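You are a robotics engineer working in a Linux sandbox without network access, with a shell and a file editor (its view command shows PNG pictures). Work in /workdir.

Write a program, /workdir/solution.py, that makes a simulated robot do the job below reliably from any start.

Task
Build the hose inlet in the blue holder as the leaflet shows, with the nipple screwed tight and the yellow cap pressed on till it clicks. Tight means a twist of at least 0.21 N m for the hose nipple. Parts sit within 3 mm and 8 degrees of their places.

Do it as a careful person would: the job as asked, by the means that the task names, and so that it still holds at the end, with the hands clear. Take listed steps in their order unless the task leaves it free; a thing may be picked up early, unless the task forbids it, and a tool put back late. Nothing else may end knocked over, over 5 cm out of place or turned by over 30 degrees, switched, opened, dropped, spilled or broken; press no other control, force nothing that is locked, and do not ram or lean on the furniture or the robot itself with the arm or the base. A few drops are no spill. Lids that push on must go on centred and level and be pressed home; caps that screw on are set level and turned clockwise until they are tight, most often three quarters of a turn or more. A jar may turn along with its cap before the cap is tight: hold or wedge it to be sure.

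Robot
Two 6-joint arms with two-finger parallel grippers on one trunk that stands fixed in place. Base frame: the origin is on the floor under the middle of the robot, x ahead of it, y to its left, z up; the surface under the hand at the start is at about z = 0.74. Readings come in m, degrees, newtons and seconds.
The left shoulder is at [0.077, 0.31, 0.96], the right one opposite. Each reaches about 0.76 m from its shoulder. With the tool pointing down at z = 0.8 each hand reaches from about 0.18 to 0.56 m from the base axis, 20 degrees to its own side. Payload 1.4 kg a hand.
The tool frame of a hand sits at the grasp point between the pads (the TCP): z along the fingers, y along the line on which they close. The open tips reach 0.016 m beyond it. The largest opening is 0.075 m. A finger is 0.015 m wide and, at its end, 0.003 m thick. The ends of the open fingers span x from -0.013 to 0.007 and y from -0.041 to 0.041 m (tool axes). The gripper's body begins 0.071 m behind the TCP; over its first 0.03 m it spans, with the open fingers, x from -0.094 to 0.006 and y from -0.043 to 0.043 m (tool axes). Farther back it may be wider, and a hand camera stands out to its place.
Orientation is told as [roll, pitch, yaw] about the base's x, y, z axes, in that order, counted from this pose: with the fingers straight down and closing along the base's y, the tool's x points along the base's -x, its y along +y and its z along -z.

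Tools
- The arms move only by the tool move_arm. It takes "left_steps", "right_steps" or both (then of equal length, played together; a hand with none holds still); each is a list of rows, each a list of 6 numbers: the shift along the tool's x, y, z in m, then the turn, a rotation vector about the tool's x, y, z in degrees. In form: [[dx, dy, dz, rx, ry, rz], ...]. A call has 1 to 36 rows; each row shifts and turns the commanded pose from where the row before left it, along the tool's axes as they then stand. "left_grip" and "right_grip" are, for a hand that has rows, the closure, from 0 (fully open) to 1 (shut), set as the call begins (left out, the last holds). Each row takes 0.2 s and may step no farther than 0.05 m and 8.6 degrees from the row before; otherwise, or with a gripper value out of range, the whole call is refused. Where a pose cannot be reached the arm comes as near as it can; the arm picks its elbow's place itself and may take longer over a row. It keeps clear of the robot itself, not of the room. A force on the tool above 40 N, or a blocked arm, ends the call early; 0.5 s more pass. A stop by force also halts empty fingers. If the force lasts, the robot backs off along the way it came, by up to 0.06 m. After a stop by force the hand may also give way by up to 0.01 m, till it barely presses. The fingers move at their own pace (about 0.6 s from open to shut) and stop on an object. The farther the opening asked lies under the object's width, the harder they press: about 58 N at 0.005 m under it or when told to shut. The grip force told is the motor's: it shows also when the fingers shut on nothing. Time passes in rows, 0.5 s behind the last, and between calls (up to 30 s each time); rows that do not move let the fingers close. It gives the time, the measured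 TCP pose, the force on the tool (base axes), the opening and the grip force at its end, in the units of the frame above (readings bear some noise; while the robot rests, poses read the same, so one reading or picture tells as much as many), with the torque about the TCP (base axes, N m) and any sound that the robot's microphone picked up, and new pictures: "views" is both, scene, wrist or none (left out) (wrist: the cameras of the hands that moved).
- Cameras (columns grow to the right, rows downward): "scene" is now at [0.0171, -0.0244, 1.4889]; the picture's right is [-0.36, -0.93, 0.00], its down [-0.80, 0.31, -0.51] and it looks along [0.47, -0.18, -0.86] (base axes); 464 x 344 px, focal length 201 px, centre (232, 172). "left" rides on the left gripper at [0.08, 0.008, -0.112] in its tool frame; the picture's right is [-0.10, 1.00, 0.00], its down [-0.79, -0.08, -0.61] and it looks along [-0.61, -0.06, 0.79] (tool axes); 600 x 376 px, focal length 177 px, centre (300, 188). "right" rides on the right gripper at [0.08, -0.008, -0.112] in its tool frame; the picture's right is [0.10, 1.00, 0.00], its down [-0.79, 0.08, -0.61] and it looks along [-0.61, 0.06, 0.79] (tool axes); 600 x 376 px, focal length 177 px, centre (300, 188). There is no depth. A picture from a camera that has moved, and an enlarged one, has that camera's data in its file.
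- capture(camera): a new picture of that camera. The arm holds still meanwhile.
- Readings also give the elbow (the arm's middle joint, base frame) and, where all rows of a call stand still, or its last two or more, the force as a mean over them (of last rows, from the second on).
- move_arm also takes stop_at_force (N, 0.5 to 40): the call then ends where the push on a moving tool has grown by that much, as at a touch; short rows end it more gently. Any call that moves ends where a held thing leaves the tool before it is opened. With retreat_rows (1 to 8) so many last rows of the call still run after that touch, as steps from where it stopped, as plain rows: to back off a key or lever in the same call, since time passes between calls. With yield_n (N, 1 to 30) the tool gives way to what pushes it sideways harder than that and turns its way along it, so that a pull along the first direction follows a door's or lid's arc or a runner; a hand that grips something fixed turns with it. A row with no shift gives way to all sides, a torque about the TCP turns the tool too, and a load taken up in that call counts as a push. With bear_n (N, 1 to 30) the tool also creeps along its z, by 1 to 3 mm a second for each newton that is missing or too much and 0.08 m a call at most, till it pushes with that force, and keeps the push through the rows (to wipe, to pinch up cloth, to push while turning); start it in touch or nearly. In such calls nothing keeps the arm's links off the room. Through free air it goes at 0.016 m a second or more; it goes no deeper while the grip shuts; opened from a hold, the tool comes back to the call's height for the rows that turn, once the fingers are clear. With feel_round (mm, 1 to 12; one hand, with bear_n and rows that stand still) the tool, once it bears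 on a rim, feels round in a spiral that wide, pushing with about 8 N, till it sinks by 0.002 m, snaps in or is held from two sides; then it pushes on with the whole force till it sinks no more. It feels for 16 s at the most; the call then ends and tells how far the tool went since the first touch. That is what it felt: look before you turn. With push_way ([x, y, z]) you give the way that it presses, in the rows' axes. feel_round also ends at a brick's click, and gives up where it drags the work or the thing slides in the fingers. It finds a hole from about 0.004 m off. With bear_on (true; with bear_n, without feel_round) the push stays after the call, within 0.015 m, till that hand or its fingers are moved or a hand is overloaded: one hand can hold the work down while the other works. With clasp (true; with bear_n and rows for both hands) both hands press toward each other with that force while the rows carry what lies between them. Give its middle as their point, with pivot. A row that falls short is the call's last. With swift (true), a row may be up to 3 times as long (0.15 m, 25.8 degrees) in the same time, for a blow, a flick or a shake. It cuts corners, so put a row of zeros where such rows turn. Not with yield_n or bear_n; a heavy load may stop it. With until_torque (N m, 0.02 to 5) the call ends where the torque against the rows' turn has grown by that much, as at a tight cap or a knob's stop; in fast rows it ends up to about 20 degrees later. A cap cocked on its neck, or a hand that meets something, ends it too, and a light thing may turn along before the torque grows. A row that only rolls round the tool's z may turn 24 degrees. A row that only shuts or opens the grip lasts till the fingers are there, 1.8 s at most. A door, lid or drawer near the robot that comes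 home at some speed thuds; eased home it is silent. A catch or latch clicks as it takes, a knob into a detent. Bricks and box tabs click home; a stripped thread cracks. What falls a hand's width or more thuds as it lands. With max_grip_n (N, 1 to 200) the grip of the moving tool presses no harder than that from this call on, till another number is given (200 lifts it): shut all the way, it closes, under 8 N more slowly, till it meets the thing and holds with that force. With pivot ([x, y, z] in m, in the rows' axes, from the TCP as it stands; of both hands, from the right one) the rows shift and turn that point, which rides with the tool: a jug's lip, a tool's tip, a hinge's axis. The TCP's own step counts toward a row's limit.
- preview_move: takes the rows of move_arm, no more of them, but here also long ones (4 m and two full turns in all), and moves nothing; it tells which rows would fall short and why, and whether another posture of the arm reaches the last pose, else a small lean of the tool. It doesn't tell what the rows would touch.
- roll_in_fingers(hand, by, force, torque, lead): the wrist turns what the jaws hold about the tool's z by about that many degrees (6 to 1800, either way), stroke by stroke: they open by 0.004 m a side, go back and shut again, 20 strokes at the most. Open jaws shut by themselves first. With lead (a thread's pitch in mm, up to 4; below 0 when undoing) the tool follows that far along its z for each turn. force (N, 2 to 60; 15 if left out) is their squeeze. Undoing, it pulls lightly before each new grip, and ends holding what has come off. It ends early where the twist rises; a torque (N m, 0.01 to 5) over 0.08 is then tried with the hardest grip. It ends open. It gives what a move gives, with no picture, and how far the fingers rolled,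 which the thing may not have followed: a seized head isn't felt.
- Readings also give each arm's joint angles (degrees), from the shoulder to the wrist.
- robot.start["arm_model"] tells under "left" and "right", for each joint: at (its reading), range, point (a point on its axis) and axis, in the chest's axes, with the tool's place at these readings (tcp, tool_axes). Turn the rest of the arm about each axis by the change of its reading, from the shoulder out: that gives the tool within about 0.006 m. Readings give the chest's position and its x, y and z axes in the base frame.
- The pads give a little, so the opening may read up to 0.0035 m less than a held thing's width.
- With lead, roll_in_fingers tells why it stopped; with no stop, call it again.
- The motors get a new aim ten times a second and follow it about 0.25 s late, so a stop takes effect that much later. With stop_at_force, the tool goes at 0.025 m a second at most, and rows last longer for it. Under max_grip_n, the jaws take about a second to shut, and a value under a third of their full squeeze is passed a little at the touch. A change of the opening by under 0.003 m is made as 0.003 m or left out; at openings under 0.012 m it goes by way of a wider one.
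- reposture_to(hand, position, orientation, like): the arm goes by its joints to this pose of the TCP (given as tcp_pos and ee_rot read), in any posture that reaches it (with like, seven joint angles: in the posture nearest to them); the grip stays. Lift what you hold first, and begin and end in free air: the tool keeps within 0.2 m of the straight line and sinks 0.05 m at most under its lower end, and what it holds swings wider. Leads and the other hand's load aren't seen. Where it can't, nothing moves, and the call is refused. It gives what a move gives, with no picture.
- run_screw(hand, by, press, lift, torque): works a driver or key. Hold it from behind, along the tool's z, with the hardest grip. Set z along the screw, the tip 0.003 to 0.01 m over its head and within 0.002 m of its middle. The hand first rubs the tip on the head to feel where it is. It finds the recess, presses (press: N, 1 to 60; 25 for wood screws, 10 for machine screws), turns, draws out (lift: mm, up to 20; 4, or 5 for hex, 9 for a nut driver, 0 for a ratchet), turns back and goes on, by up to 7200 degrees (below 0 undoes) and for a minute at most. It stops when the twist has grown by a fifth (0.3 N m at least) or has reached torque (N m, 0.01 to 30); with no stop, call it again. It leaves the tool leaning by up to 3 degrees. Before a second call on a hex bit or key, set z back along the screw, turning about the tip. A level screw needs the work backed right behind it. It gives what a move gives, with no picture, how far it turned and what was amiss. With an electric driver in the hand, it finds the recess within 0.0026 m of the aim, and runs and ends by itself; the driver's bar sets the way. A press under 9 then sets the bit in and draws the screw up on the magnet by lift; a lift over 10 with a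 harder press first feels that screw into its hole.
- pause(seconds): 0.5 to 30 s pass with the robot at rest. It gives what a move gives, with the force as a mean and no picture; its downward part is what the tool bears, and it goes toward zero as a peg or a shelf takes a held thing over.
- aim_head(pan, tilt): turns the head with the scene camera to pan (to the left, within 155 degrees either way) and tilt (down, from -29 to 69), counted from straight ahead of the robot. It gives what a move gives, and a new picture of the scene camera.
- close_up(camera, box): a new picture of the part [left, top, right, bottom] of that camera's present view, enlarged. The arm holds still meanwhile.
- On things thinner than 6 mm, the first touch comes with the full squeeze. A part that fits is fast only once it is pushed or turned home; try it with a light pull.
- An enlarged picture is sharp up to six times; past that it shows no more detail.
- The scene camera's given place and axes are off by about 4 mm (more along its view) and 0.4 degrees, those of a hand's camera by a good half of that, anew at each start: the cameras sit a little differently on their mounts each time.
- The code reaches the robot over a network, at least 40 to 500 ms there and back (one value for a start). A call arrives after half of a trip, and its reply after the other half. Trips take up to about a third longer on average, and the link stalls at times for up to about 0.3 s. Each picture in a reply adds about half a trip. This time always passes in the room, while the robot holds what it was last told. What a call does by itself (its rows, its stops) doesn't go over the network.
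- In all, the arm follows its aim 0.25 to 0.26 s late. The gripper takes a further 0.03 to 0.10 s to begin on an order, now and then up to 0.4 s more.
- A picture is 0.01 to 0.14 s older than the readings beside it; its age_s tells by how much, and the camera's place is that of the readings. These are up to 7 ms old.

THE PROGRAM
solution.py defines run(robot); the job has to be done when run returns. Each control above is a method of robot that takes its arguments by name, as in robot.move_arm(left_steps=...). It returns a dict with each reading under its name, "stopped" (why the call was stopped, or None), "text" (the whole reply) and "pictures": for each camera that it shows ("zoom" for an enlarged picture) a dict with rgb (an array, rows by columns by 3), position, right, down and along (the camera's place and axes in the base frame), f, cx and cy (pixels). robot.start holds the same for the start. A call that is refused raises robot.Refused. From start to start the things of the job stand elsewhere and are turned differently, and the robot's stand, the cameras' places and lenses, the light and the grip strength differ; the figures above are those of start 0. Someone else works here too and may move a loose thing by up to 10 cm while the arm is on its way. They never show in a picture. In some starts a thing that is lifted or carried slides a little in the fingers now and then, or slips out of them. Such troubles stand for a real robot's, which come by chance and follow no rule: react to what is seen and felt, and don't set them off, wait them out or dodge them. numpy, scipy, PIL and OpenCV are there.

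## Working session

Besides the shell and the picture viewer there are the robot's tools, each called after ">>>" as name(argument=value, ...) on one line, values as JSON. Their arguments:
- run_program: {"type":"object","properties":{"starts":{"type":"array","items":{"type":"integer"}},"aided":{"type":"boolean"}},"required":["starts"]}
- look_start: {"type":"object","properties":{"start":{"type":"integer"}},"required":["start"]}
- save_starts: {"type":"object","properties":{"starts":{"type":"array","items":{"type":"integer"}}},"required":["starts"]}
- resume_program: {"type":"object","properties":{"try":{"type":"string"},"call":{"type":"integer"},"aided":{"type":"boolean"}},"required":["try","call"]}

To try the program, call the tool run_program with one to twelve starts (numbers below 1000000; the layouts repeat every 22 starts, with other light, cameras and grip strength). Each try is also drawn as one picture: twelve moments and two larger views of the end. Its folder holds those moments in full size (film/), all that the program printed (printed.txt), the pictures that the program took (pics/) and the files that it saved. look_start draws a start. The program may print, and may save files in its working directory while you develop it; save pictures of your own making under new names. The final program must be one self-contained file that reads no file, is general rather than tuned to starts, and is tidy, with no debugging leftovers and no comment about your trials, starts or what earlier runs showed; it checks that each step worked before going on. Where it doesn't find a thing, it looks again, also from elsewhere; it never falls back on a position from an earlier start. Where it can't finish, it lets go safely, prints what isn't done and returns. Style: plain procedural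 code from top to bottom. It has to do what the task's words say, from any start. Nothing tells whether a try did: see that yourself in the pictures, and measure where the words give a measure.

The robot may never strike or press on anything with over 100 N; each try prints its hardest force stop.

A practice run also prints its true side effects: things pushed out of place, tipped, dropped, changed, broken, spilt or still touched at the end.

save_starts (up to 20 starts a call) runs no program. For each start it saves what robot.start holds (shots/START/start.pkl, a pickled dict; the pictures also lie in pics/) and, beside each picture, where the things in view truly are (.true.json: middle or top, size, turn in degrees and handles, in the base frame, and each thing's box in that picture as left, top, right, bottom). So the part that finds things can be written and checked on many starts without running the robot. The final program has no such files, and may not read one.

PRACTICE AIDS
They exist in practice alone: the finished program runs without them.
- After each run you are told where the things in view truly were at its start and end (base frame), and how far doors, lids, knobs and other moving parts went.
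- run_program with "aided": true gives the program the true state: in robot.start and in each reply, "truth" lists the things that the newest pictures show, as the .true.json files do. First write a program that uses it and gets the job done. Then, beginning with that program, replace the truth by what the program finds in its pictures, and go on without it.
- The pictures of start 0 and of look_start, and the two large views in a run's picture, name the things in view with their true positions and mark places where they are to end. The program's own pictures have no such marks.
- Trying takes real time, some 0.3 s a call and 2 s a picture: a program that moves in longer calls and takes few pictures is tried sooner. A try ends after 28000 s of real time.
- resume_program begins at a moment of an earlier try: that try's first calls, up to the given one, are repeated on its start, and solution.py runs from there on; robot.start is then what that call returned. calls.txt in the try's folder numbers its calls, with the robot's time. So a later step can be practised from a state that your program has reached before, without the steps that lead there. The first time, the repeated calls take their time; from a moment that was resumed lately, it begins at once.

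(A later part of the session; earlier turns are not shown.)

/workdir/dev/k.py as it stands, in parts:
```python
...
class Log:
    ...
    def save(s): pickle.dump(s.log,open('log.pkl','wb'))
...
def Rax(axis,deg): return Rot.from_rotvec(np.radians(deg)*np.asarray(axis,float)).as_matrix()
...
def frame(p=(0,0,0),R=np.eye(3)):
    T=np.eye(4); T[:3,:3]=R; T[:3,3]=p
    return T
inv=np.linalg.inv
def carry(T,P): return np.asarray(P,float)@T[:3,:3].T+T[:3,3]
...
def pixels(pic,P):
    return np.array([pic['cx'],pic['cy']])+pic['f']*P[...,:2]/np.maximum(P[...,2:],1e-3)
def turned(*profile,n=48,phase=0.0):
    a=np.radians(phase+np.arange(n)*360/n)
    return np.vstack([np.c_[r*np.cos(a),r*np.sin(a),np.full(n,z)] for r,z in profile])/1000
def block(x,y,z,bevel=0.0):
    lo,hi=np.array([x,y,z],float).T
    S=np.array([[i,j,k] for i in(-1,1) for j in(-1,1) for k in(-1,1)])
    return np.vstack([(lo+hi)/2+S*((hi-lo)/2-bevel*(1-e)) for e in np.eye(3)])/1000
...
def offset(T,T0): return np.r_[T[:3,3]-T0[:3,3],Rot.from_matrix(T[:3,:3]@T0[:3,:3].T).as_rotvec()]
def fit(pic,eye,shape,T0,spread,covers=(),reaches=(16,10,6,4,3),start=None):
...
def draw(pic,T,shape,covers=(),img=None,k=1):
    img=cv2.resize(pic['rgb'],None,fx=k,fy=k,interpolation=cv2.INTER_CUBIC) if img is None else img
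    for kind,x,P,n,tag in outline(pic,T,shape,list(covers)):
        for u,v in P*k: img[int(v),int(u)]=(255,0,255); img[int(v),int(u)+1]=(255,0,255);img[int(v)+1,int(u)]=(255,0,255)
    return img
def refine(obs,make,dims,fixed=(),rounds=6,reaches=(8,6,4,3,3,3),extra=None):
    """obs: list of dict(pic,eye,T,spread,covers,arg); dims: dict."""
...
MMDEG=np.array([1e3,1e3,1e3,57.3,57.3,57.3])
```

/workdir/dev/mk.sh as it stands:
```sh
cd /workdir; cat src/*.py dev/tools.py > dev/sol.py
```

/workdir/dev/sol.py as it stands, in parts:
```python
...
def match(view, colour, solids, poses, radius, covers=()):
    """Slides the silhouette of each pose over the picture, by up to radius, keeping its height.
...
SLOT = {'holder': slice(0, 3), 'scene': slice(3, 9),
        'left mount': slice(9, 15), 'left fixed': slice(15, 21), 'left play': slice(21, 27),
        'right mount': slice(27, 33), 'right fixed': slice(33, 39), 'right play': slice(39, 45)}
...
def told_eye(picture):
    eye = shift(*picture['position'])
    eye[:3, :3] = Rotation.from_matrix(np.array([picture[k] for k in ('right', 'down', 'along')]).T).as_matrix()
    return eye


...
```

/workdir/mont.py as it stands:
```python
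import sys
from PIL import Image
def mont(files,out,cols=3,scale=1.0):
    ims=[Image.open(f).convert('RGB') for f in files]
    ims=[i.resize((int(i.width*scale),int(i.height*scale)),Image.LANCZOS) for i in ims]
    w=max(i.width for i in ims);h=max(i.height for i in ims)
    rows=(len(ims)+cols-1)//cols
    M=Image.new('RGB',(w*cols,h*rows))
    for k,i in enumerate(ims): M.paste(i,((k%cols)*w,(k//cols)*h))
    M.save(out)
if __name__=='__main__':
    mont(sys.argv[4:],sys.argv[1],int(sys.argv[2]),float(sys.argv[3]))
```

View /tmp/m1.png

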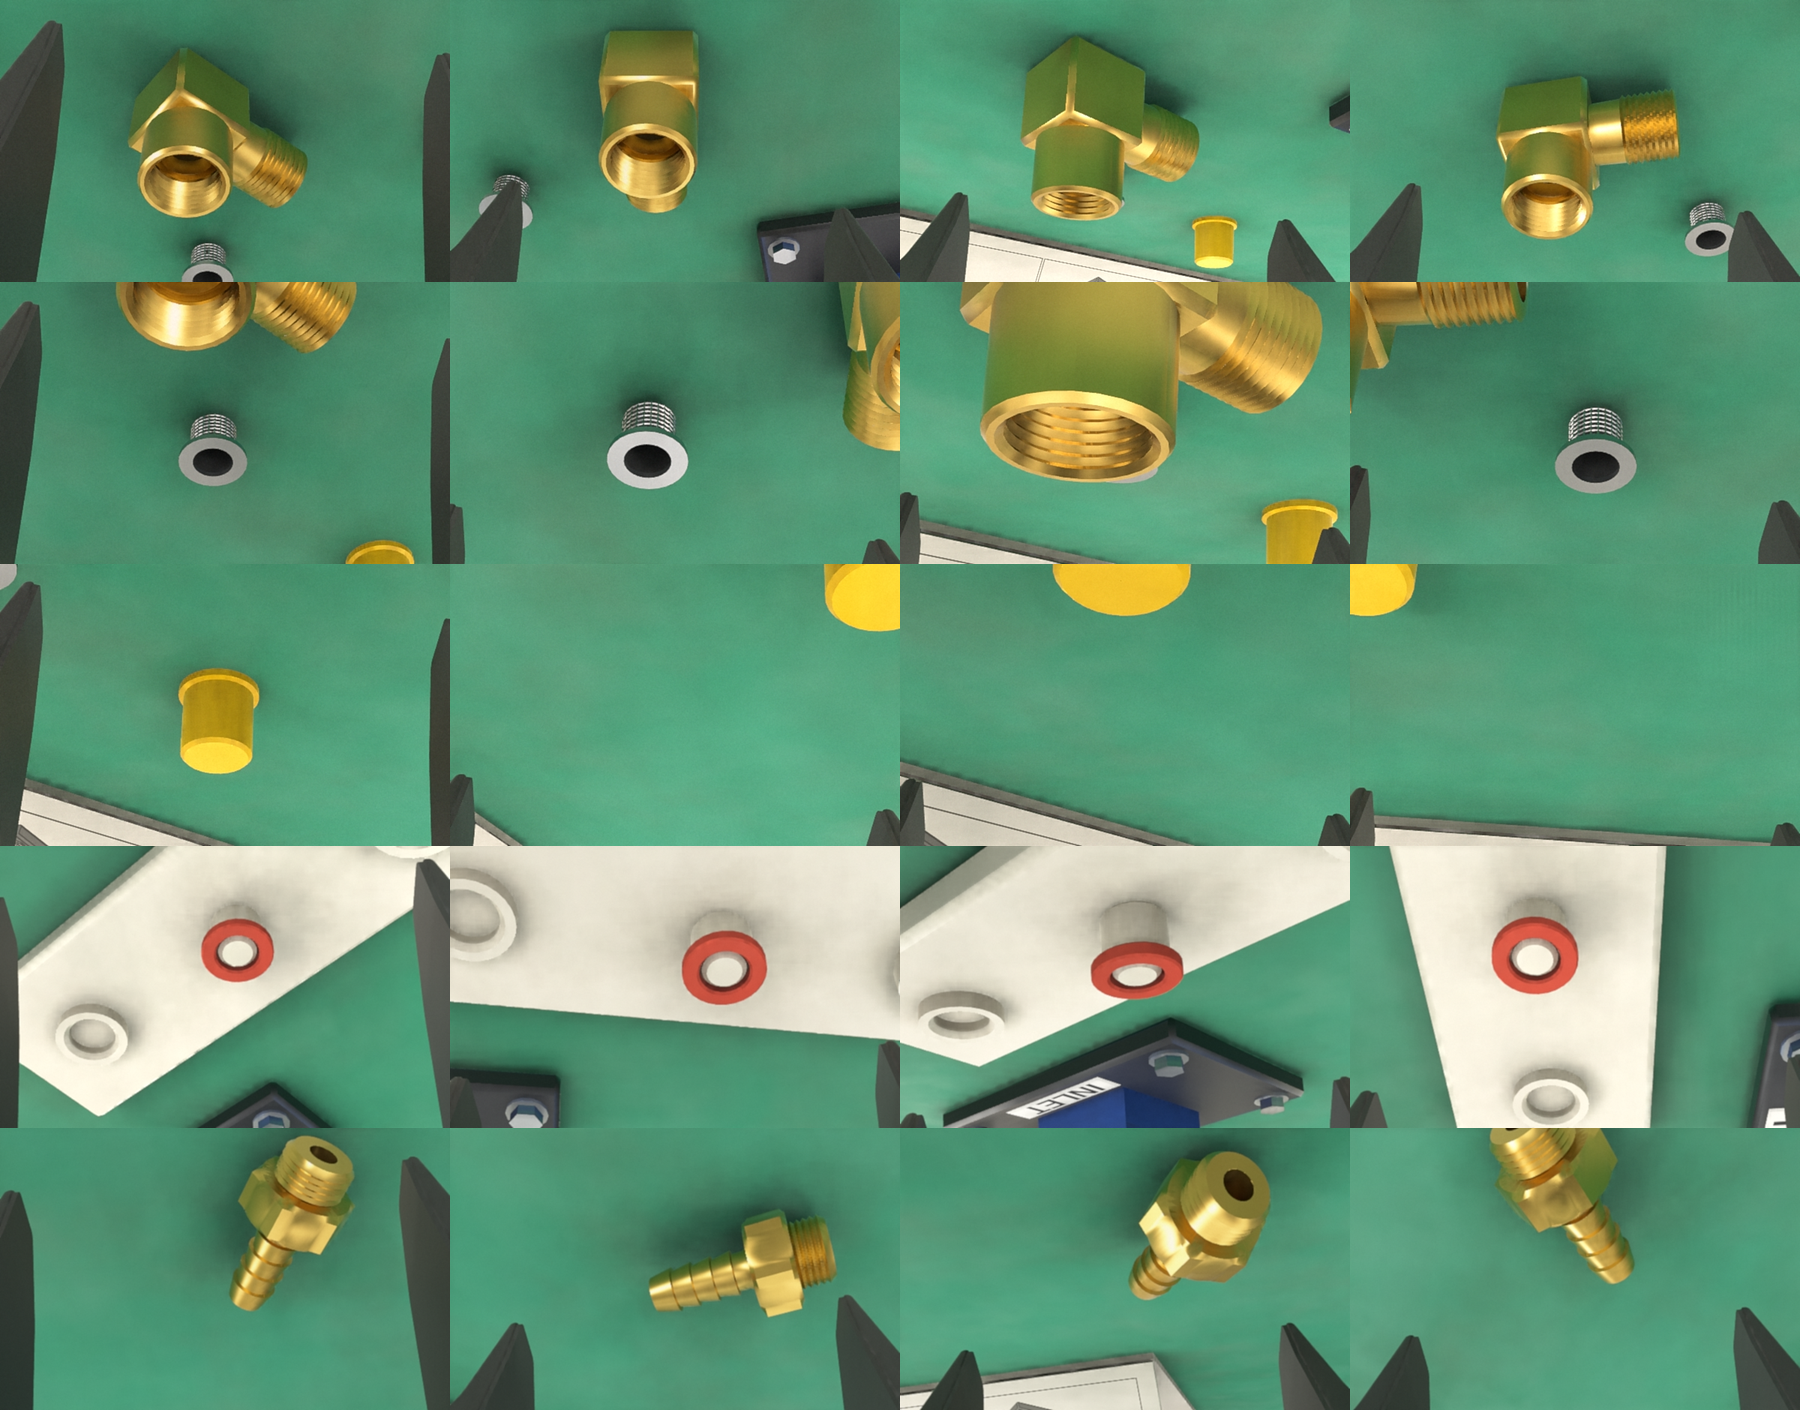

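```bash
cd /workdir; cat > dev/fit_parts.py <<'E'
import sys; sys.path.insert(0,'dev')
from k import *
from PIL import Image
def Rz(d): return frame((0,0,0),Rax([0,0,1],d))
def Ry(d): return frame((0,0,0),Rax([0,1,0],d))
def along_x(V,z): return V[:,[2,0,1]]+[0,0,z/1000]
def elbow(d):
    cube=block((-d['a'],d['a']),(-d['a'],d['a']),(0,d['h']),d['bev'])
    sock=turned((d['r'],d['h']-1),(d['r'],d['H']-d['c']),(d['r']-d['c'],d['H']))
    neck=along_x(turned((d['rn'],12),(d['rn'],d['xn'])),d['zo'])
    thr=along_x(turned((d['rt']-1,d['xn']),(d['rt'],d['xn']+1),(d['rt2'],d['L']-d['ct']),(d['rt2']-d['ct'],d['L'])),d['zo'])
    return [('yellow',[cube,sock,neck,thr],[])]
def hexa(af,z0,z1,c):
    R=af/2/np.cos(np.pi/6)
    return np.vstack([turned((R,z0+c),(R,z1-c),n=6,phase=30),turned((af/2-0.05,z0),(af/2-0.05,z1),n=24)])
def nipple(d):
    thr=turned((d['rt']-d['ct'],0),(d['rt'],d['ct']),(d['rt'],d['zt']))
    neck=turned((d['rn'],d['zt']-1),(d['rn'],d['z0']+1))
    barb=turned((d['rb'],d['z1']-1),(d['rb'],d['L']-d['cb']),(d['re'],d['L']))
    return [('yellow',[thr,neck,hexa(d['af'],d['z0'],d['z1'],d['ch']),barb],[])]
def cap(d):
    return [('yellow',[turned((d['rl'],0),(d['rl'],d['zl'])),turned((d['r0'],d['zl']),(d['r1'],d['H']-d['c']),(d['r2'],d['H']))],[])]
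def gasket(d):
    return [('red',[turned((d['r'],0),(d['r'],d['h']))],[])]
def strainer(d):
    return [('plate',[turned((d['rb'],0),(d['rb2'],d['z'])),turned((d['r'],d['z']),(d['r'],d['H']))],[]),('dark',[turned((d['ri'],d['H']),(d['ri'],d['H']-.01))],[])]
def rest(t):
    c=np.array(t['centre']); n=t['name']
    if n=='inlet elbow': return frame((c[0],c[1],0.74))@Rz(t['yaw'])@frame((-0.0125,0,0))
    if n=='hose nipple': return frame((c[0],c[1],0.753))@Rz(t['yaw'])@Ry(90)@frame((0,0,-0.026))
    if n=='fibre gasket': return frame((c[0],c[1],0.76))
    return frame((c[0],c[1],0.74))
P={'inlet elbow':(elbow,dict(a=13,h=24,bev=1.2,r=12.5,H=42,c=0.8,rn=9.2,xn=22,zo=12,rt=10.4,rt2=10.4,L=38,ct=1),('H',)),
   'hose nipple':(nipple,dict(rt=10.3,ct=1,zt=9,rn=9,z0=11,z1=23,af=26,ch=1,rb=6.6,L=52,cb=5,re=5.5),('L',)),
   'dust cap':(cap,dict(rl=9.8,zl=1.8,r0=8.8,r1=8.2,H=21,c=1.2,r2=7),()),
   'fibre gasket':(gasket,dict(r=8.75,h=3),()),
   'mesh strainer':(strainer,dict(rb=6.3,rb2=6.3,z=12.5,r=8.75,H=14,ri=5),())}
for name,(make,dims,fixed) in P.items():
    obs=[]
    for s in (0,2,4,9):
        L=pickle.load(open(f'runs/009_start{s}/log.pkl','rb'))
        for i,(n,t,v,c) in enumerate(L['extra']):
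            if n!=name or c is None or (s,i) in [(2,11),(2,14),(2,15),(2,16)]: continue
            o=dict(pic=v,eye=v['eye'],T0=rest(t),spread=[3,3,1.0,.4,.4,2],covers=c)
            o['T'],q,_=fit(v,v['eye'],make(dims),o['T0'],o['spread'],c,(30,20,12,8,6))
            if q>0.3: obs.append(o)
    print(name,len(obs))
    dims=refine(obs,make,dims,fixed,reaches=(8,6,5,4,4,3,3))
    print('off',np.mean([offset(o['T'],o['T0']) for o in obs],0)*MMDEG,np.std([offset(o['T'],o['T0']) for o in obs],0)*MMDEG)
    for j,o in enumerate(obs): Image.fromarray(draw(o['pic'],inv(o['eye'])@o['T'],make(dims),[pixels(o['pic'],carry(inv(o['eye']),V)) for V in o['covers']])).save(f'/tmp/f_{name.split()[1]}_{j:02d}.png')
E
python3 dev/fit_parts.py; python3 mont.py /tmp/m1.png 3 1 /tmp/f_elbow_0[0-5].png /tmp/f_nipple_0[0-5].png
```

```text
inlet elbow 6
a=12.94(0.06) h=23.90(0.22) bev=1.56(0.15) r=12.42(0.05) c=0.98(0.16) rn=9.16(0.08) xn=21.52(0.29) zo=13.04(0.13) rt=10.03(0.08) rt2=10.04(0.08) L=37.18(0.16) ct=0.13(0.24)
q [0.92 0.93 0.94 1.   0.84 0.99] res [0.29 0.16 0.15 0.18 0.41 0.22]
off [ 3.9713 -0.8705 -0.03   -0.0938 -0.0192  0.2856] [5.808  2.847  0.493  0.1022 0.1446 0.6055]
hose nipple 0
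rt=10.30(2.00) ct=1.00(2.00) zt=9.00(2.00) rn=9.00(2.00) z0=11.00(2.00) z1=23.00(2.00) af=26.00(2.00) ch=1.00(2.00) rb=6.60(2.00) cb=5.00(2.00) re=5.50(2.00)
q [] res []
off [nan nan nan nan nan nan] [nan nan nan nan nan nan]
dust cap 4
rl=10.91(0.07) zl=2.13(0.25) r0=9.56(0.10) r1=9.34(0.07) H=20.94(0.24) c=1.04(0.27) r2=8.30(0.33)
q [0.99 1.   1.   1.  ] res [0.12 0.13 0.17 0.08]
off [ 6.6041  2.1728  0.7296  0.0324  0.0108 -0.2363] [0.3699 0.879  0.3476 0.0605 0.0331 0.2389]
fibre gasket 4
r=8.94(0.06) h=2.37(0.14)
q [1. 1. 1. 1.] res [0.21 0.18 0.35 0.21]
off [ 4.1451  3.4102  0.2612  0.0434 -0.0084 -0.0862] [0.7522 0.9462 0.1404 0.0892 0.1924 0.124 ]
mesh strainer 4
rb=6.30(0.08) rb2=6.17(0.18) z=12.42(0.13) r=9.22(0.07) H=12.46(0.10) ri=5.39(0.05)
q [0.94 0.98 0.96 0.95] res [0.21 0.11 0.15 0.15]
off [ 0.1201 -2.4921 -0.1512 -0.0963 -0.1213  0.002 ] [6.0225 2.2687 0.4405 0.026  0.1795 0.0562]
numpy/_core/fromnumeric.py:3860: RuntimeWarning: Mean of empty slice.
  return _methods._mean(a, axis=axis, dtype=dtype,
numpy/_core/_methods.py:144: RuntimeWarning: invalid value encountered in scalar divide
  ret = ret.dtype.type(ret / rcount)
numpy/_core/_methods.py:222: RuntimeWarning: Degrees of freedom <= 0 for slice
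  ret = _var(a, axis=axis, dtype=dtype, out=out, ddof=ddof,
numpy/_core/_methods.py:180: RuntimeWarning: invalid value encountered in divide
  arrmean = um.true_divide(arrmean, div, out=arrmean,
numpy/_core/_methods.py:214: RuntimeWarning: invalid value encountered in scalar divide
  ret = ret.dtype.type(ret / rcount)
Traceback (most recent call last):
  File "/workdir/mont.py", line 12, in <module>
    mont(sys.argv[4:],sys.argv[1],int(sys.argv[2]),float(sys.argv[3]))
    ~~~~^^^^^^^^^^^^^^^^^^^^^^^^^^^^^^^^^^^^^^^^^^^^^^^^^^^^^^^^^^^^^^
  File "/workdir/mont.py", line 4, in mont
    ims=[Image.open(f).convert('RGB') for f in files]
         ~~~~~~~~~~^^^
FileNotFoundError: [Errno 2] No such file or directory: '/tmp/f_nipple_0[0-5].png'
```

View /tmp/m1.png

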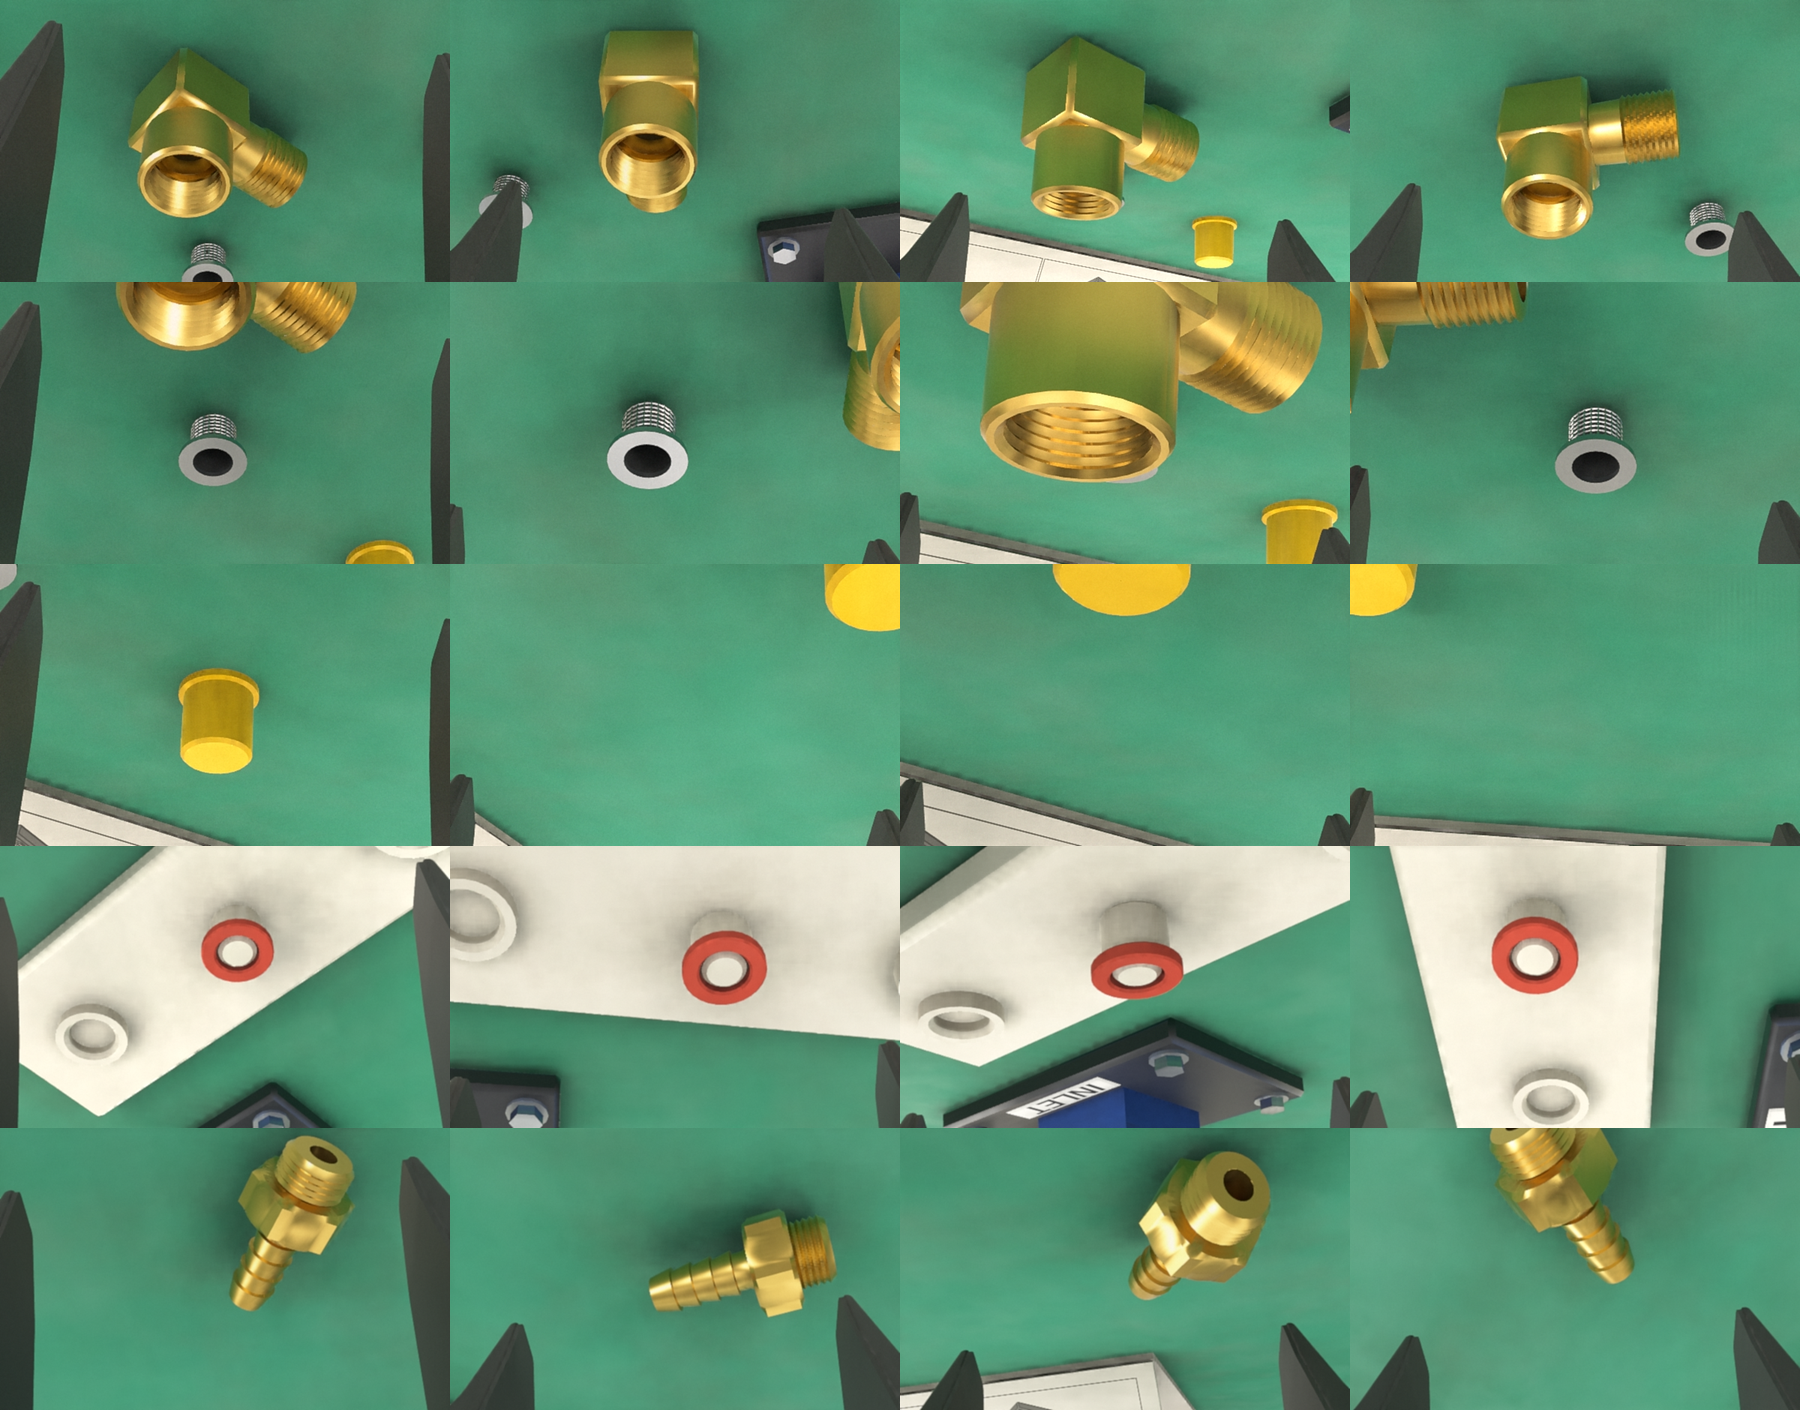

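```bash
cd /workdir; sh dev/mk.sh; python3 - <<'E'
import re
s=open('dev/fit_parts.py').read()
s=s.replace("from PIL import Image","from PIL import Image\nimport sol")
s=s.replace("""            o['T'],q,_=fit(v,v['eye'],make(dims),o['T0'],o['spread'],c,(30,20,12,8,6))
""","""            sh=make(dims)
            sc,T=sol.match(v,{'plate':'grey'}.get(sh[0][0],sh[0][0]),sh[0][1],[o['T0']],0.025,c)[0]
            o['true']=o['T0']; o['T0']=T; o['s']=s; o['i']=i
            o['T'],q,_=fit(v,v['eye'],make(dims),o['T0'],o['spread'],c,(20,12,8,6))
""")
s=s.replace("    for j,o in enumerate(obs): Image","    for o in obs: print(o['s'],o['i'],o['pic']['camera'],(offset(o['T'],o['true'])*MMDEG).round(1))\n    for j,o in enumerate(obs): Image")
open('dev/fit_parts.py','w').write(s)
E
python3 dev/fit_parts.py; python3 mont.py /tmp/m1.png 3 1 /tmp/f_elbow_0[0-5].png /tmp/f_nipple_0[0-5].png
```

```text
inlet elbow 15
a=12.93(0.03) h=23.90(0.15) bev=1.53(0.09) r=12.42(0.03) c=0.94(0.10) rn=9.13(0.05) xn=21.52(0.17) zo=12.97(0.09) rt=10.02(0.06) rt2=10.02(0.05) L=37.24(0.11) ct=0.11(0.17)
q [0.92 0.94 0.94 0.95 0.92 1.   0.85 0.99 0.85 0.99 0.94 0.94 0.95 0.98 0.75] res [0.31 0.19 0.18 0.17 0.18 0.2  0.42 0.15 0.35 0.25 0.16 0.26 0.18 0.21 0.49]
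off [-0.663 -0.327 -0.28  -0.128 -0.024  0.445] [1.508 1.03  0.666 0.146 0.15  0.589]
0 5 right [ 6.8 -1.5 -0.5  0.1  0.   1.1]
0 6 right [ 7.8 -1.1 -0.8 -0.1  0.1  1. ]
0 7 right [ 7.8 -2.  -0.8 -0.1  0.1  0.9]
2 5 right [ 6.2  2.4  0.6 -0.1  0.   0.4]
2 6 right [ 7.7  1.1  0.5  0.2 -0.1  0.2]
2 7 right [ 6.3 -0.2  0.  -0.1 -0.2 -0.1]
2 8 right [ 6.5  2.1  0.2 -0.1  0.1 -0. ]
4 5 right [-8.4 -5.2  0.2 -0.  -0.1  0.1]
4 6 right [-6.6 -7.4 -0.4 -0.  -0.2 -0.3]
4 7 right [-9.  -6.1 -0.4 -0.2 -0.3 -0.5]
4 8 right [-8.4 -6.4  0.3 -0.3 -0.3 -0.2]
9 5 right [21.2 10.1 -0.  -0.4  0.3  1.2]
9 6 right [21.4  9.4 -0.1 -0.1 -0.   1. ]
9 7 right [19.8  8.8 -2.1 -0.4  0.   0.8]
9 8 right [21.1  9.8 -0.7 -0.2  0.1  1.2]
hose nipple 0
rt=10.30(2.00) ct=1.00(2.00) zt=9.00(2.00) rn=9.00(2.00) z0=11.00(2.00) z1=23.00(2.00) af=26.00(2.00) ch=1.00(2.00) rb=6.60(2.00) cb=5.00(2.00) re=5.50(2.00)
q [] res []
off [nan nan nan nan nan nan] [nan nan nan nan nan nan]
dust cap 13
rl=10.93(0.04) zl=2.10(0.15) r0=9.58(0.06) r1=9.36(0.03) H=20.93(0.17) c=1.02(0.17) r2=8.35(0.21)
q [0.99 1.   1.   0.99 1.   0.98 1.   0.84 0.98 1.   1.   1.   1.  ] res [0.12 0.14 0.16 0.14 0.1  0.14 0.15 0.15 0.1  0.08 0.08 0.09 0.1 ]
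off [ 0.644  0.24   0.04   0.003 -0.004 -0.006] [1.001 0.602 0.614 0.077 0.046 0.162]
0 20 left [ 6.6  2.7  0.3  0.   0.  -0.1]
0 21 left [ 6.6  1.4  0.2  0.1  0.  -0. ]
0 22 left [ 7.5  3.1  0.4  0.1 -0.1  0.3]
0 23 left [ 8.1  2.1  0.5 -0.   0.1 -0. ]
2 13 right [ 6.8  1.5  1.1 -0.  -0.1 -0.2]
4 21 left [-11.8  -1.3   0.2   0.1  -0.   -0.1]
4 22 left [-9.9 -2.1  0.2  0.1 -0.   0.3]
4 23 left [-11.   -0.3  -0.1  -0.1   0.1  -0. ]
4 24 left [-10.2   0.7  -0.2   0.   -0.   -0.1]
9 9 right [14.   8.7  0.1 -0.  -0.  -0.2]
9 10 right [15.3  8.3 -0.4  0.  -0.  -0.1]
9 11 right [14.2  8.4 -1.7 -0.1  0.   0.1]
9 12 right [14.  10.3 -0.2 -0.2  0.   0. ]
fibre gasket 16
r=9.00(0.03) h=2.37(0.07)
q [1. 1. 1. 1. 1. 1. 1. 1. 1. 1. 1. 1. 1. 1. 1. 1.] res [0.21 0.16 0.33 0.23 0.12 0.11 0.4  0.1  0.22 0.18 0.42 0.24 0.16 0.14 0.41 0.14]
off [ 0.305  0.058  0.102  0.044 -0.006 -0.016] [0.61  0.632 0.525 0.126 0.182 0.092]
0 12 left [ 4.5  4.1 -0.5  0.1  0.1  0.1]
0 13 left [ 4.6  2.3 -0.4 -0.   0.2 -0.1]
0 14 left [ 4.1  3.9 -0.  -0.1 -0.3  0. ]
0 15 left [ 5.5  2.8 -0.5  0.2  0.1 -0.2]
2 17 left [-8.1 10.8  0.1  0.1  0.1  0.1]
2 18 left [-6.4 10.3  0.5 -0.   0.1 -0.1]
2 19 left [-7.7  8.7  1.8 -0.2 -0.3 -0.1]
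2 20 left [-8.4  9.7  0.3  0.1  0.   0.1]
4 13 left [-11.5   0.5  -0.1   0.1   0.1   0.1]
4 14 left [-10.    1.4   0.4   0.1   0.1  -0.1]
4 15 left [-11.9   0.4   0.    0.1  -0.3  -0. ]
4 16 left [-11.    2.7  -0.3   0.3   0.1   0.1]
9 17 left [ 4.5 12.4 -0.1  0.1  0.1 -0. ]
9 18 left [ 5.7 11.7  0.1 -0.   0.1 -0. ]
9 19 left [ 3.8 11.3  0.3 -0.2 -0.3 -0. ]
9 20 left [ 4.9 12.4 -0.   0.1  0.   0.1]
mesh strainer 15
rb=6.22(0.04) rb2=6.16(0.13) z=12.30(0.08) r=9.12(0.03) H=12.36(0.06) ri=5.34(0.02)
q [0.97 0.96 0.93 0.98 0.97 0.96 0.97 0.97 0.95 0.96 0.94 0.96 0.92 0.92 0.97] res [0.11 0.09 0.14 0.08 0.13 0.16 0.14 0.13 0.15 0.16 0.17 0.18 0.2  0.23 0.3 ]
off [ 0.743  0.214  0.211 -0.038 -0.046  0.013] [1.221 0.846 0.773 0.116 0.12  0.08 ]
0 8 right [10.3  1.4  0.  -0.1  0.1 -0. ]
0 9 right [10.5  1.6  0.2 -0.1  0.   0.1]
0 10 right [10.2  1.2  0.5 -0.1  0.  -0.2]
0 11 right [10.8 -0.3  0.4 -0.1  0.1  0. ]
2 9 right [ 9.   1.4  0.4 -0.1  0.  -0.1]
2 10 right [ 7.2  4.2  0.4 -0.1 -0.   0. ]
2 12 right [ 8.2  1.8  1.1 -0.2 -0.   0. ]
4 9 right [-4.5 -3.8  0.8 -0.1 -0.2  0.1]
4 10 right [-3.7 -5.8  0.2 -0.1 -0.3  0. ]
4 11 right [-5.1 -4.9  1.1 -0.1 -0.3 -0. ]
4 12 right [-4.  -6.6  1.3 -0.1 -0.2  0.1]
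9 13 left [ 3.5 15.7 -0.7  0.1  0.   0.1]
9 14 left [ 5.3 18.6 -0.3  0.2 -0.  -0.1]
9 15 left [ 4.6 16.3 -0.8  0.1  0.   0. ]
9 16 left [ 1.9 15.  -1.6  0.1  0.   0. ]
numpy/_core/fromnumeric.py:3860: RuntimeWarning: Mean of empty slice.
  return _methods._mean(a, axis=axis, dtype=dtype,
numpy/_core/_methods.py:144: RuntimeWarning: invalid value encountered in scalar divide
  ret = ret.dtype.type(ret / rcount)
numpy/_core/_methods.py:222: RuntimeWarning: Degrees of freedom <= 0 for slice
  ret = _var(a, axis=axis, dtype=dtype, out=out, ddof=ddof,
numpy/_core/_methods.py:180: RuntimeWarning: invalid value encountered in divide
  arrmean = um.true_divide(arrmean, div, out=arrmean,
numpy/_core/_methods.py:214: RuntimeWarning: invalid value encountered in scalar divide
  ret = ret.dtype.type(ret / rcount)
Traceback (most recent call last):
  File "/workdir/mont.py", line 12, in <module>
    mont(sys.argv[4:],sys.argv[1],int(sys.argv[2]),float(sys.argv[3]))
    ~~~~^^^^^^^^^^^^^^^^^^^^^^^^^^^^^^^^^^^^^^^^^^^^^^^^^^^^^^^^^^^^^^
  File "/workdir/mont.py", line 4, in mont
    ims=[Image.open(f).convert('RGB') for f in files]
         ~~~~~~~~~~^^^
FileNotFoundError: [Errno 2] No such file or directory: '/tmp/f_nipple_0[0-5].png'
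```

```bash
cd /workdir; cat > /tmp/a.py <<'E'
import sys; sys.path.insert(0,'dev')
from sol import *
for s in (0,2,4,9):
    L=pickle.load(open(f'runs/009_start{s}/log.pkl','rb'))
    st=L['S']['state']
    print(s)
    for k,sl in SLOT.items():
        if 'play' not in k: print('  ',k,st[sl]*(MMDEG if 'mount' in k or k=='scene' else 1),np.sqrt(np.diag(L['S']['covariance']))[sl]*(MMDEG if 'mount' in k or k=='scene' else 1))
print(L['log'][5][0],L['log'][5][2].keys())
print(L['log'][9][0],L['log'][9][2]['text'])
E
python3 /tmp/a.py; cat runs/009_start9/pics/011_zoom.json
```

```text
0
   holder [  0.509  -0.048 -89.593] [0.001 0.001 0.239]
   scene [ 4.061  2.584 -0.953  0.416 -0.259  0.217] [3.139 3.879 2.984 0.263 0.252 0.284]
   left mount [ 0.978 -0.949 -1.291 -0.091 -0.152  0.122] [0.25  0.475 0.272 0.121 0.106 0.179]
   left fixed [-0.33   0.142  0.034 -1.267  0.029 -0.365] [0.158 0.254 0.47  0.27  0.134 0.27 ]
   right mount [-4.308 -0.234  0.883  0.02   0.065  0.038] [0.232 0.436 0.254 0.111 0.101 0.176]
   right fixed [ 0.768 -0.224  0.493 -2.883  1.568 -0.223] [0.149 0.272 0.479 0.259 0.134 0.283]
2
   holder [  0.446   0.013 -88.044] [0.001 0.001 0.248]
   scene [-1.084  1.878 -1.918  0.17   0.046  1.976] [3.105 3.415 2.477 0.226 0.248 0.279]
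   left mount [ 0.422 -1.502  2.717  0.2   -0.029  0.021] [0.236 0.449 0.285 0.108 0.099 0.179]
   left fixed [-1.937  0.777 -0.24   3.677  1.399  1.423] [0.192 0.265 0.457 0.245 0.129 0.274]
   right mount [-0.08  -1.771 -1.167 -0.106  0.037  0.079] [0.234 0.453 0.26  0.111 0.099 0.179]
   right fixed [ 2.295 -0.257  0.556 -2.058  0.857 -0.677] [0.173 0.285 0.49  0.257 0.129 0.291]
4
   holder [  0.44    0.05  -89.786] [0.001 0.001 0.245]
   scene [-5.97  -2.992  0.496 -0.48  -0.212  0.151] [3.101 3.647 2.521 0.246 0.247 0.276]
   left mount [-0.963  3.34   1.854  0.01   0.143  0.013] [0.24  0.452 0.283 0.112 0.1   0.179]
   left fixed [-0.087  0.005  0.717  1.675  0.382  0.658] [0.152 0.301 0.494 0.249 0.132 0.279]
   right mount [-0.313 -1.048  5.521 -0.072  0.093  0.   ] [0.23  0.429 0.255 0.108 0.101 0.175]
   right fixed [ 0.293  0.614 -0.111  2.681  1.572 -0.089] [0.195 0.223 0.403 0.239 0.131 0.291]
9
   holder [  0.51   -0.036 -88.077] [0.001 0.001 0.229]
   scene [ 12.432  -3.372 -13.243  -0.184  -0.314   1.295] [2.836 3.638 2.569 0.237 0.232 0.258]
   left mount [ 0.226 -2.039 -2.264  0.03  -0.08   0.005] [0.25  0.472 0.278 0.119 0.105 0.178]
   left fixed [-2.193 -0.099  0.952 -0.492 -0.6   -1.752] [0.157 0.255 0.472 0.271 0.131 0.263]
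   right mount [-4.427 -2.291  5.762  0.129  0.074  0.124] [0.223 0.432 0.245 0.109 0.097 0.179]
   right fixed [ 2.098 -0.561  0.794 -4.814  0.914 -0.641] [0.147 0.263 0.46  0.249 0.131 0.277]
close_up dict_keys(['stopped', 'text', '5.95 times; it has an f, cx and cy of its own', 'truth'])
move_arm t: 12.3
left_tcp_pos: [0.2006, 0.5498, 0.9689]
left_ee_rot: [0.1, 0.1, 44.8]
left_wrist_force: [0.8, 0.4, 0.5]
left_moment: [0.01, 0.02, -0.01]
left_finger_gap: 0.075
left_gripper_force: 0.0
left_joint angles: [-58.4, 12.6, 0.0, 93.1, 74.4, 90.2, -13.6]
left_elbow: [0.1012, 0.3659, 1.218]
right_tcp_pos: [0.4187, -0.0812, 0.8435]
right_ee_rot: [0.0, -15.0, 31.5]
right_wrist_force: [1.8, 1.0, -0.4]
right_moment: [-0.01, 0.05, -0.02]
right_finger_gap: 0.075
right_gripper_force: 0.1
right_joint angles: [31.4, 33.6, 0.0, 91.8, 39.6, 89.9, -0.1]
right_elbow: [0.2018, -0.2141, 1.1799]
right joints allow a turn about the tool's z of: [120.0, -120.0]
chest position: [0.0001, 0.0002, 0.9599]
chest axes: [[1.0, 0.0, 0.0], [0.0, 1.0, 0.0], [0.0, 0.0, 1.0]]
head pan, tilt: [-3.1, 58.0]cat: runs/009_start9/pics/011_zoom.json: No such file or directory
```

```bash
cd /workdir; cat > /tmp/a.py <<'E'
import sys; sys.path.insert(0,'dev')
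from sol import *
L=pickle.load(open(f'runs/009_start2/log.pkl','rb'))
n,t,v,c=L['extra'][22]
print(t)
E
python3 /tmp/a.py
python3 - <<'E'
s=open('/workdir/dev/fit_parts.py').read()
s=s.replace("def rest(t):","def rest(t):\n    pass",1) if False else s
s=s.replace("Rz(t['yaw'])@Ry(90)@frame((0,0,-0.026))","Rz(t['yaw'])@Ry(90)@frame((0,0,-0.026))")
print(s[s.index('def hexa'):s.index('def cap')])
E
cat > /tmp/b.py <<'E'
import sys; sys.path.insert(0,'dev')
src=open('dev/fit_parts.py').read()
exec(src[:src.index("for name,(make")])
make,dims,_=P['hose nipple']
L=pickle.load(open(f'runs/009_start2/log.pkl','rb'))
for i in (21,22,23,24):
    n,t,v,c=L['extra'][i]
    sh=make(dims); sc,T=sol.match(v,'yellow',sh[0][1],[rest(t)],0.025,c)[0]
    print(sc,offset(T,rest(t))*MMDEG)
    Image.fromarray(draw(v,inv(v['eye'])@T,sh)).save(f'/tmp/g{i}.png')
E
python3 /tmp/b.py; python3 mont.py /tmp/m2.png 2 1 /tmp/g2[1-4].png
```

```text
{'name': 'hose nipple', 'centre': [0.574, 0.178, 0.753], 'size': [0.03, 0.026, 0.052], 'yaw': 48.0, 'tilt': 90, 'foot_top_z': [0.74, 0.766]}
def hexa(af,z0,z1,c):
    R=af/2/np.cos(np.pi/6)
    return np.vstack([turned((R,z0+c),(R,z1-c),n=6,phase=30),turned((af/2-0.05,z0),(af/2-0.05,z1),n=24)])
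def nipple(d):
    thr=turned((d['rt']-d['ct'],0),(d['rt'],d['ct']),(d['rt'],d['zt']))
    neck=turned((d['rn'],d['zt']-1),(d['rn'],d['z0']+1))
    barb=turned((d['rb'],d['z1']-1),(d['rb'],d['L']-d['cb']),(d['re'],d['L']))
    return [('yellow',[thr,neck,hexa(d['af'],d['z0'],d['z1'],d['ch']),barb],[])]

0.3580086827278137 [-13.081  30.417   0.      0.      0.      0.   ]
0.3567117154598236 [-8.537 26.352  0.     0.     0.     0.   ]
0.3575947880744934 [-11.562  28.844   0.      0.      0.      0.   ]
0.2956188917160034 [-17.13   25.457   0.      0.      0.      0.   ]
```

View /tmp/m2.png

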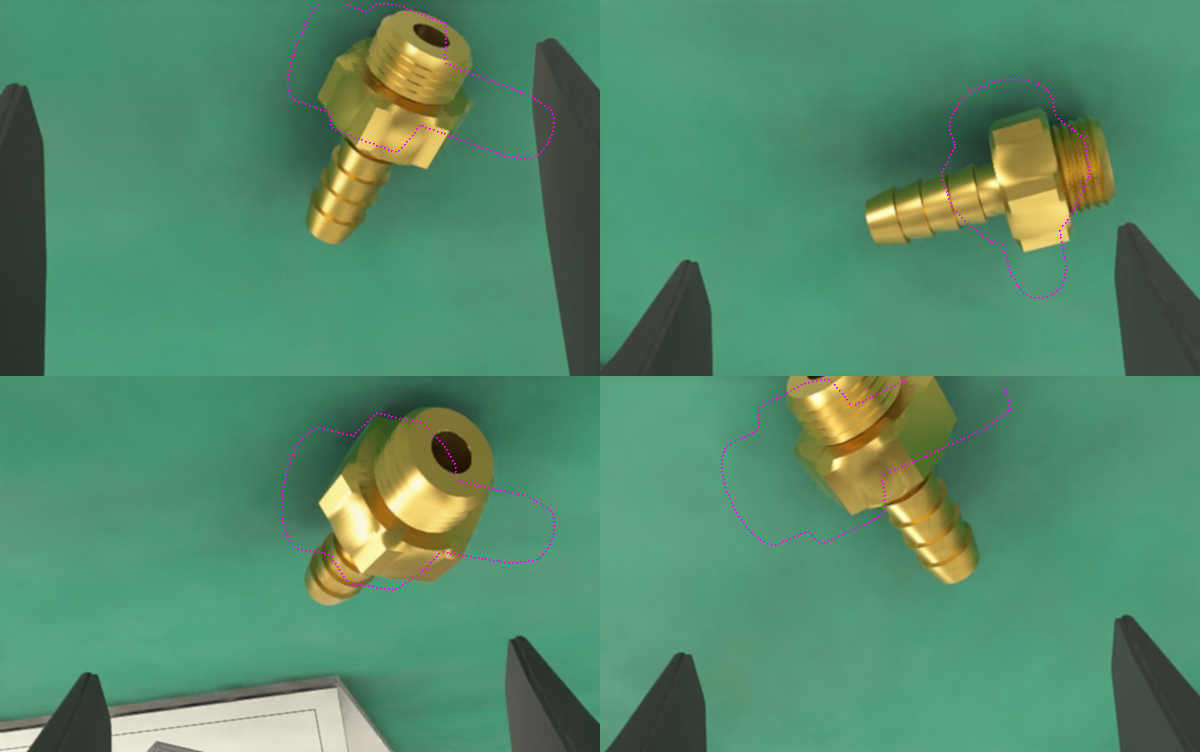

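```bash
cd /workdir; sed -i "s/Rz(t\['yaw'\])@Ry(90)/Rz(t['yaw']-90)@Ry(90)/" dev/fit_parts.py
python3 - <<'E'
s=open('/workdir/dev/fit_parts.py').read()
s=s.replace("    obs=[]\n","    obs=[]\n    if len(sys.argv)>1 and sys.argv[1] not in name: continue\n")
s=s.replace("    for j,o in enumerate(obs): Image","""    out=[]
    for o in obs:
        T,q,info=fit(o['pic'],o['eye'],make(dims),o['T'],[30,30,30,5,5,5],o['covers'],(3,3))
        out.append(dict(s=o['s'],name=name,hand=o['pic']['camera'],told=sol.told_eye(o['pic']),eye=o['eye'],T=T,info=info,true=o['true']))
    pickle.dump(out,open(f'/tmp/obs_{name.split()[1]}.pkl','wb'))
    for j,o in enumerate(obs): Image""")
open('/workdir/dev/fit_parts.py','w').write(s)
E
python3 dev/fit_parts.py 2>&1 | grep -A20 nipple | head -22;  python3 mont.py /tmp/m1.png 3 1 /tmp/f_elbow_0[0-2].png /tmp/f_nipple_0[0-5].png /tmp/f_strainer_00.png /tmp/f_gasket_02.png /tmp/f_cap_02.png
```

```text
hose nipple 16
rt=9.53(0.04) ct=1.93(0.11) zt=9.00(2.00) rn=9.18(0.28) z0=10.49(0.10) z1=22.01(0.08) af=25.88(0.06) ch=1.21(0.10) rb=6.30(0.03) cb=5.53(0.32) re=5.16(0.06)
q [0.95 0.78 0.93 0.91 0.88 0.67 0.89 0.91 0.73 0.96 0.85 0.8  0.93 0.78 0.99 0.85] res [0.43 0.45 0.39 0.42 0.41 0.47 0.39 0.35 0.45 0.33 0.39 0.38 0.31 0.42 0.31 0.35]
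off [ 0.519  0.028 -0.08   0.001 -0.029  1.22 ] [1.282 1.054 0.779 0.112 0.108 1.019]
0 16 left [ 7.1  2.   0.9 -0.  -0.1 -0. ]
0 17 left [ 7.   1.   0.8 -0.1  0.1  0.1]
0 18 left [ 7.7  0.1  0.2 -0.2 -0.1 -0.2]
0 19 left [ 8.4  1.7  0.8 -0.  -0.   0.2]
2 21 left [-6.4 17.2  0.4  0.1 -0.   2.3]
2 22 left [-8.1 16.6 -0.1 -0.   0.1  2.1]
2 23 left [-11.5  18.7   0.5  -0.2  -0.3   2.3]
2 24 left [-9.5 19.7 -0.4  0.   0.   2.3]
4 17 left [-9.9 -1.7  0.1  0.1 -0.   0.3]
4 18 left [-9.2 -2.5  1.   0.2 -0.3  0.3]
4 19 left [-10.1  -0.6  -0.4   0.   -0.1   0.6]
4 20 left [-9.8 -1.4 -0.2  0.1 -0.1  0.4]
9 21 left [ 3.3 13.2 -1.3  0.1  0.1  1.9]
9 22 left [ 5.3 14.1 -1.   0.   0.   2.2]
9 23 left [ 4.1 13.6 -1.2 -0.1  0.   2.4]
9 24 left [ 4.6 15.2 -1.3  0.1  0.1  2.3]
dust cap 13
```

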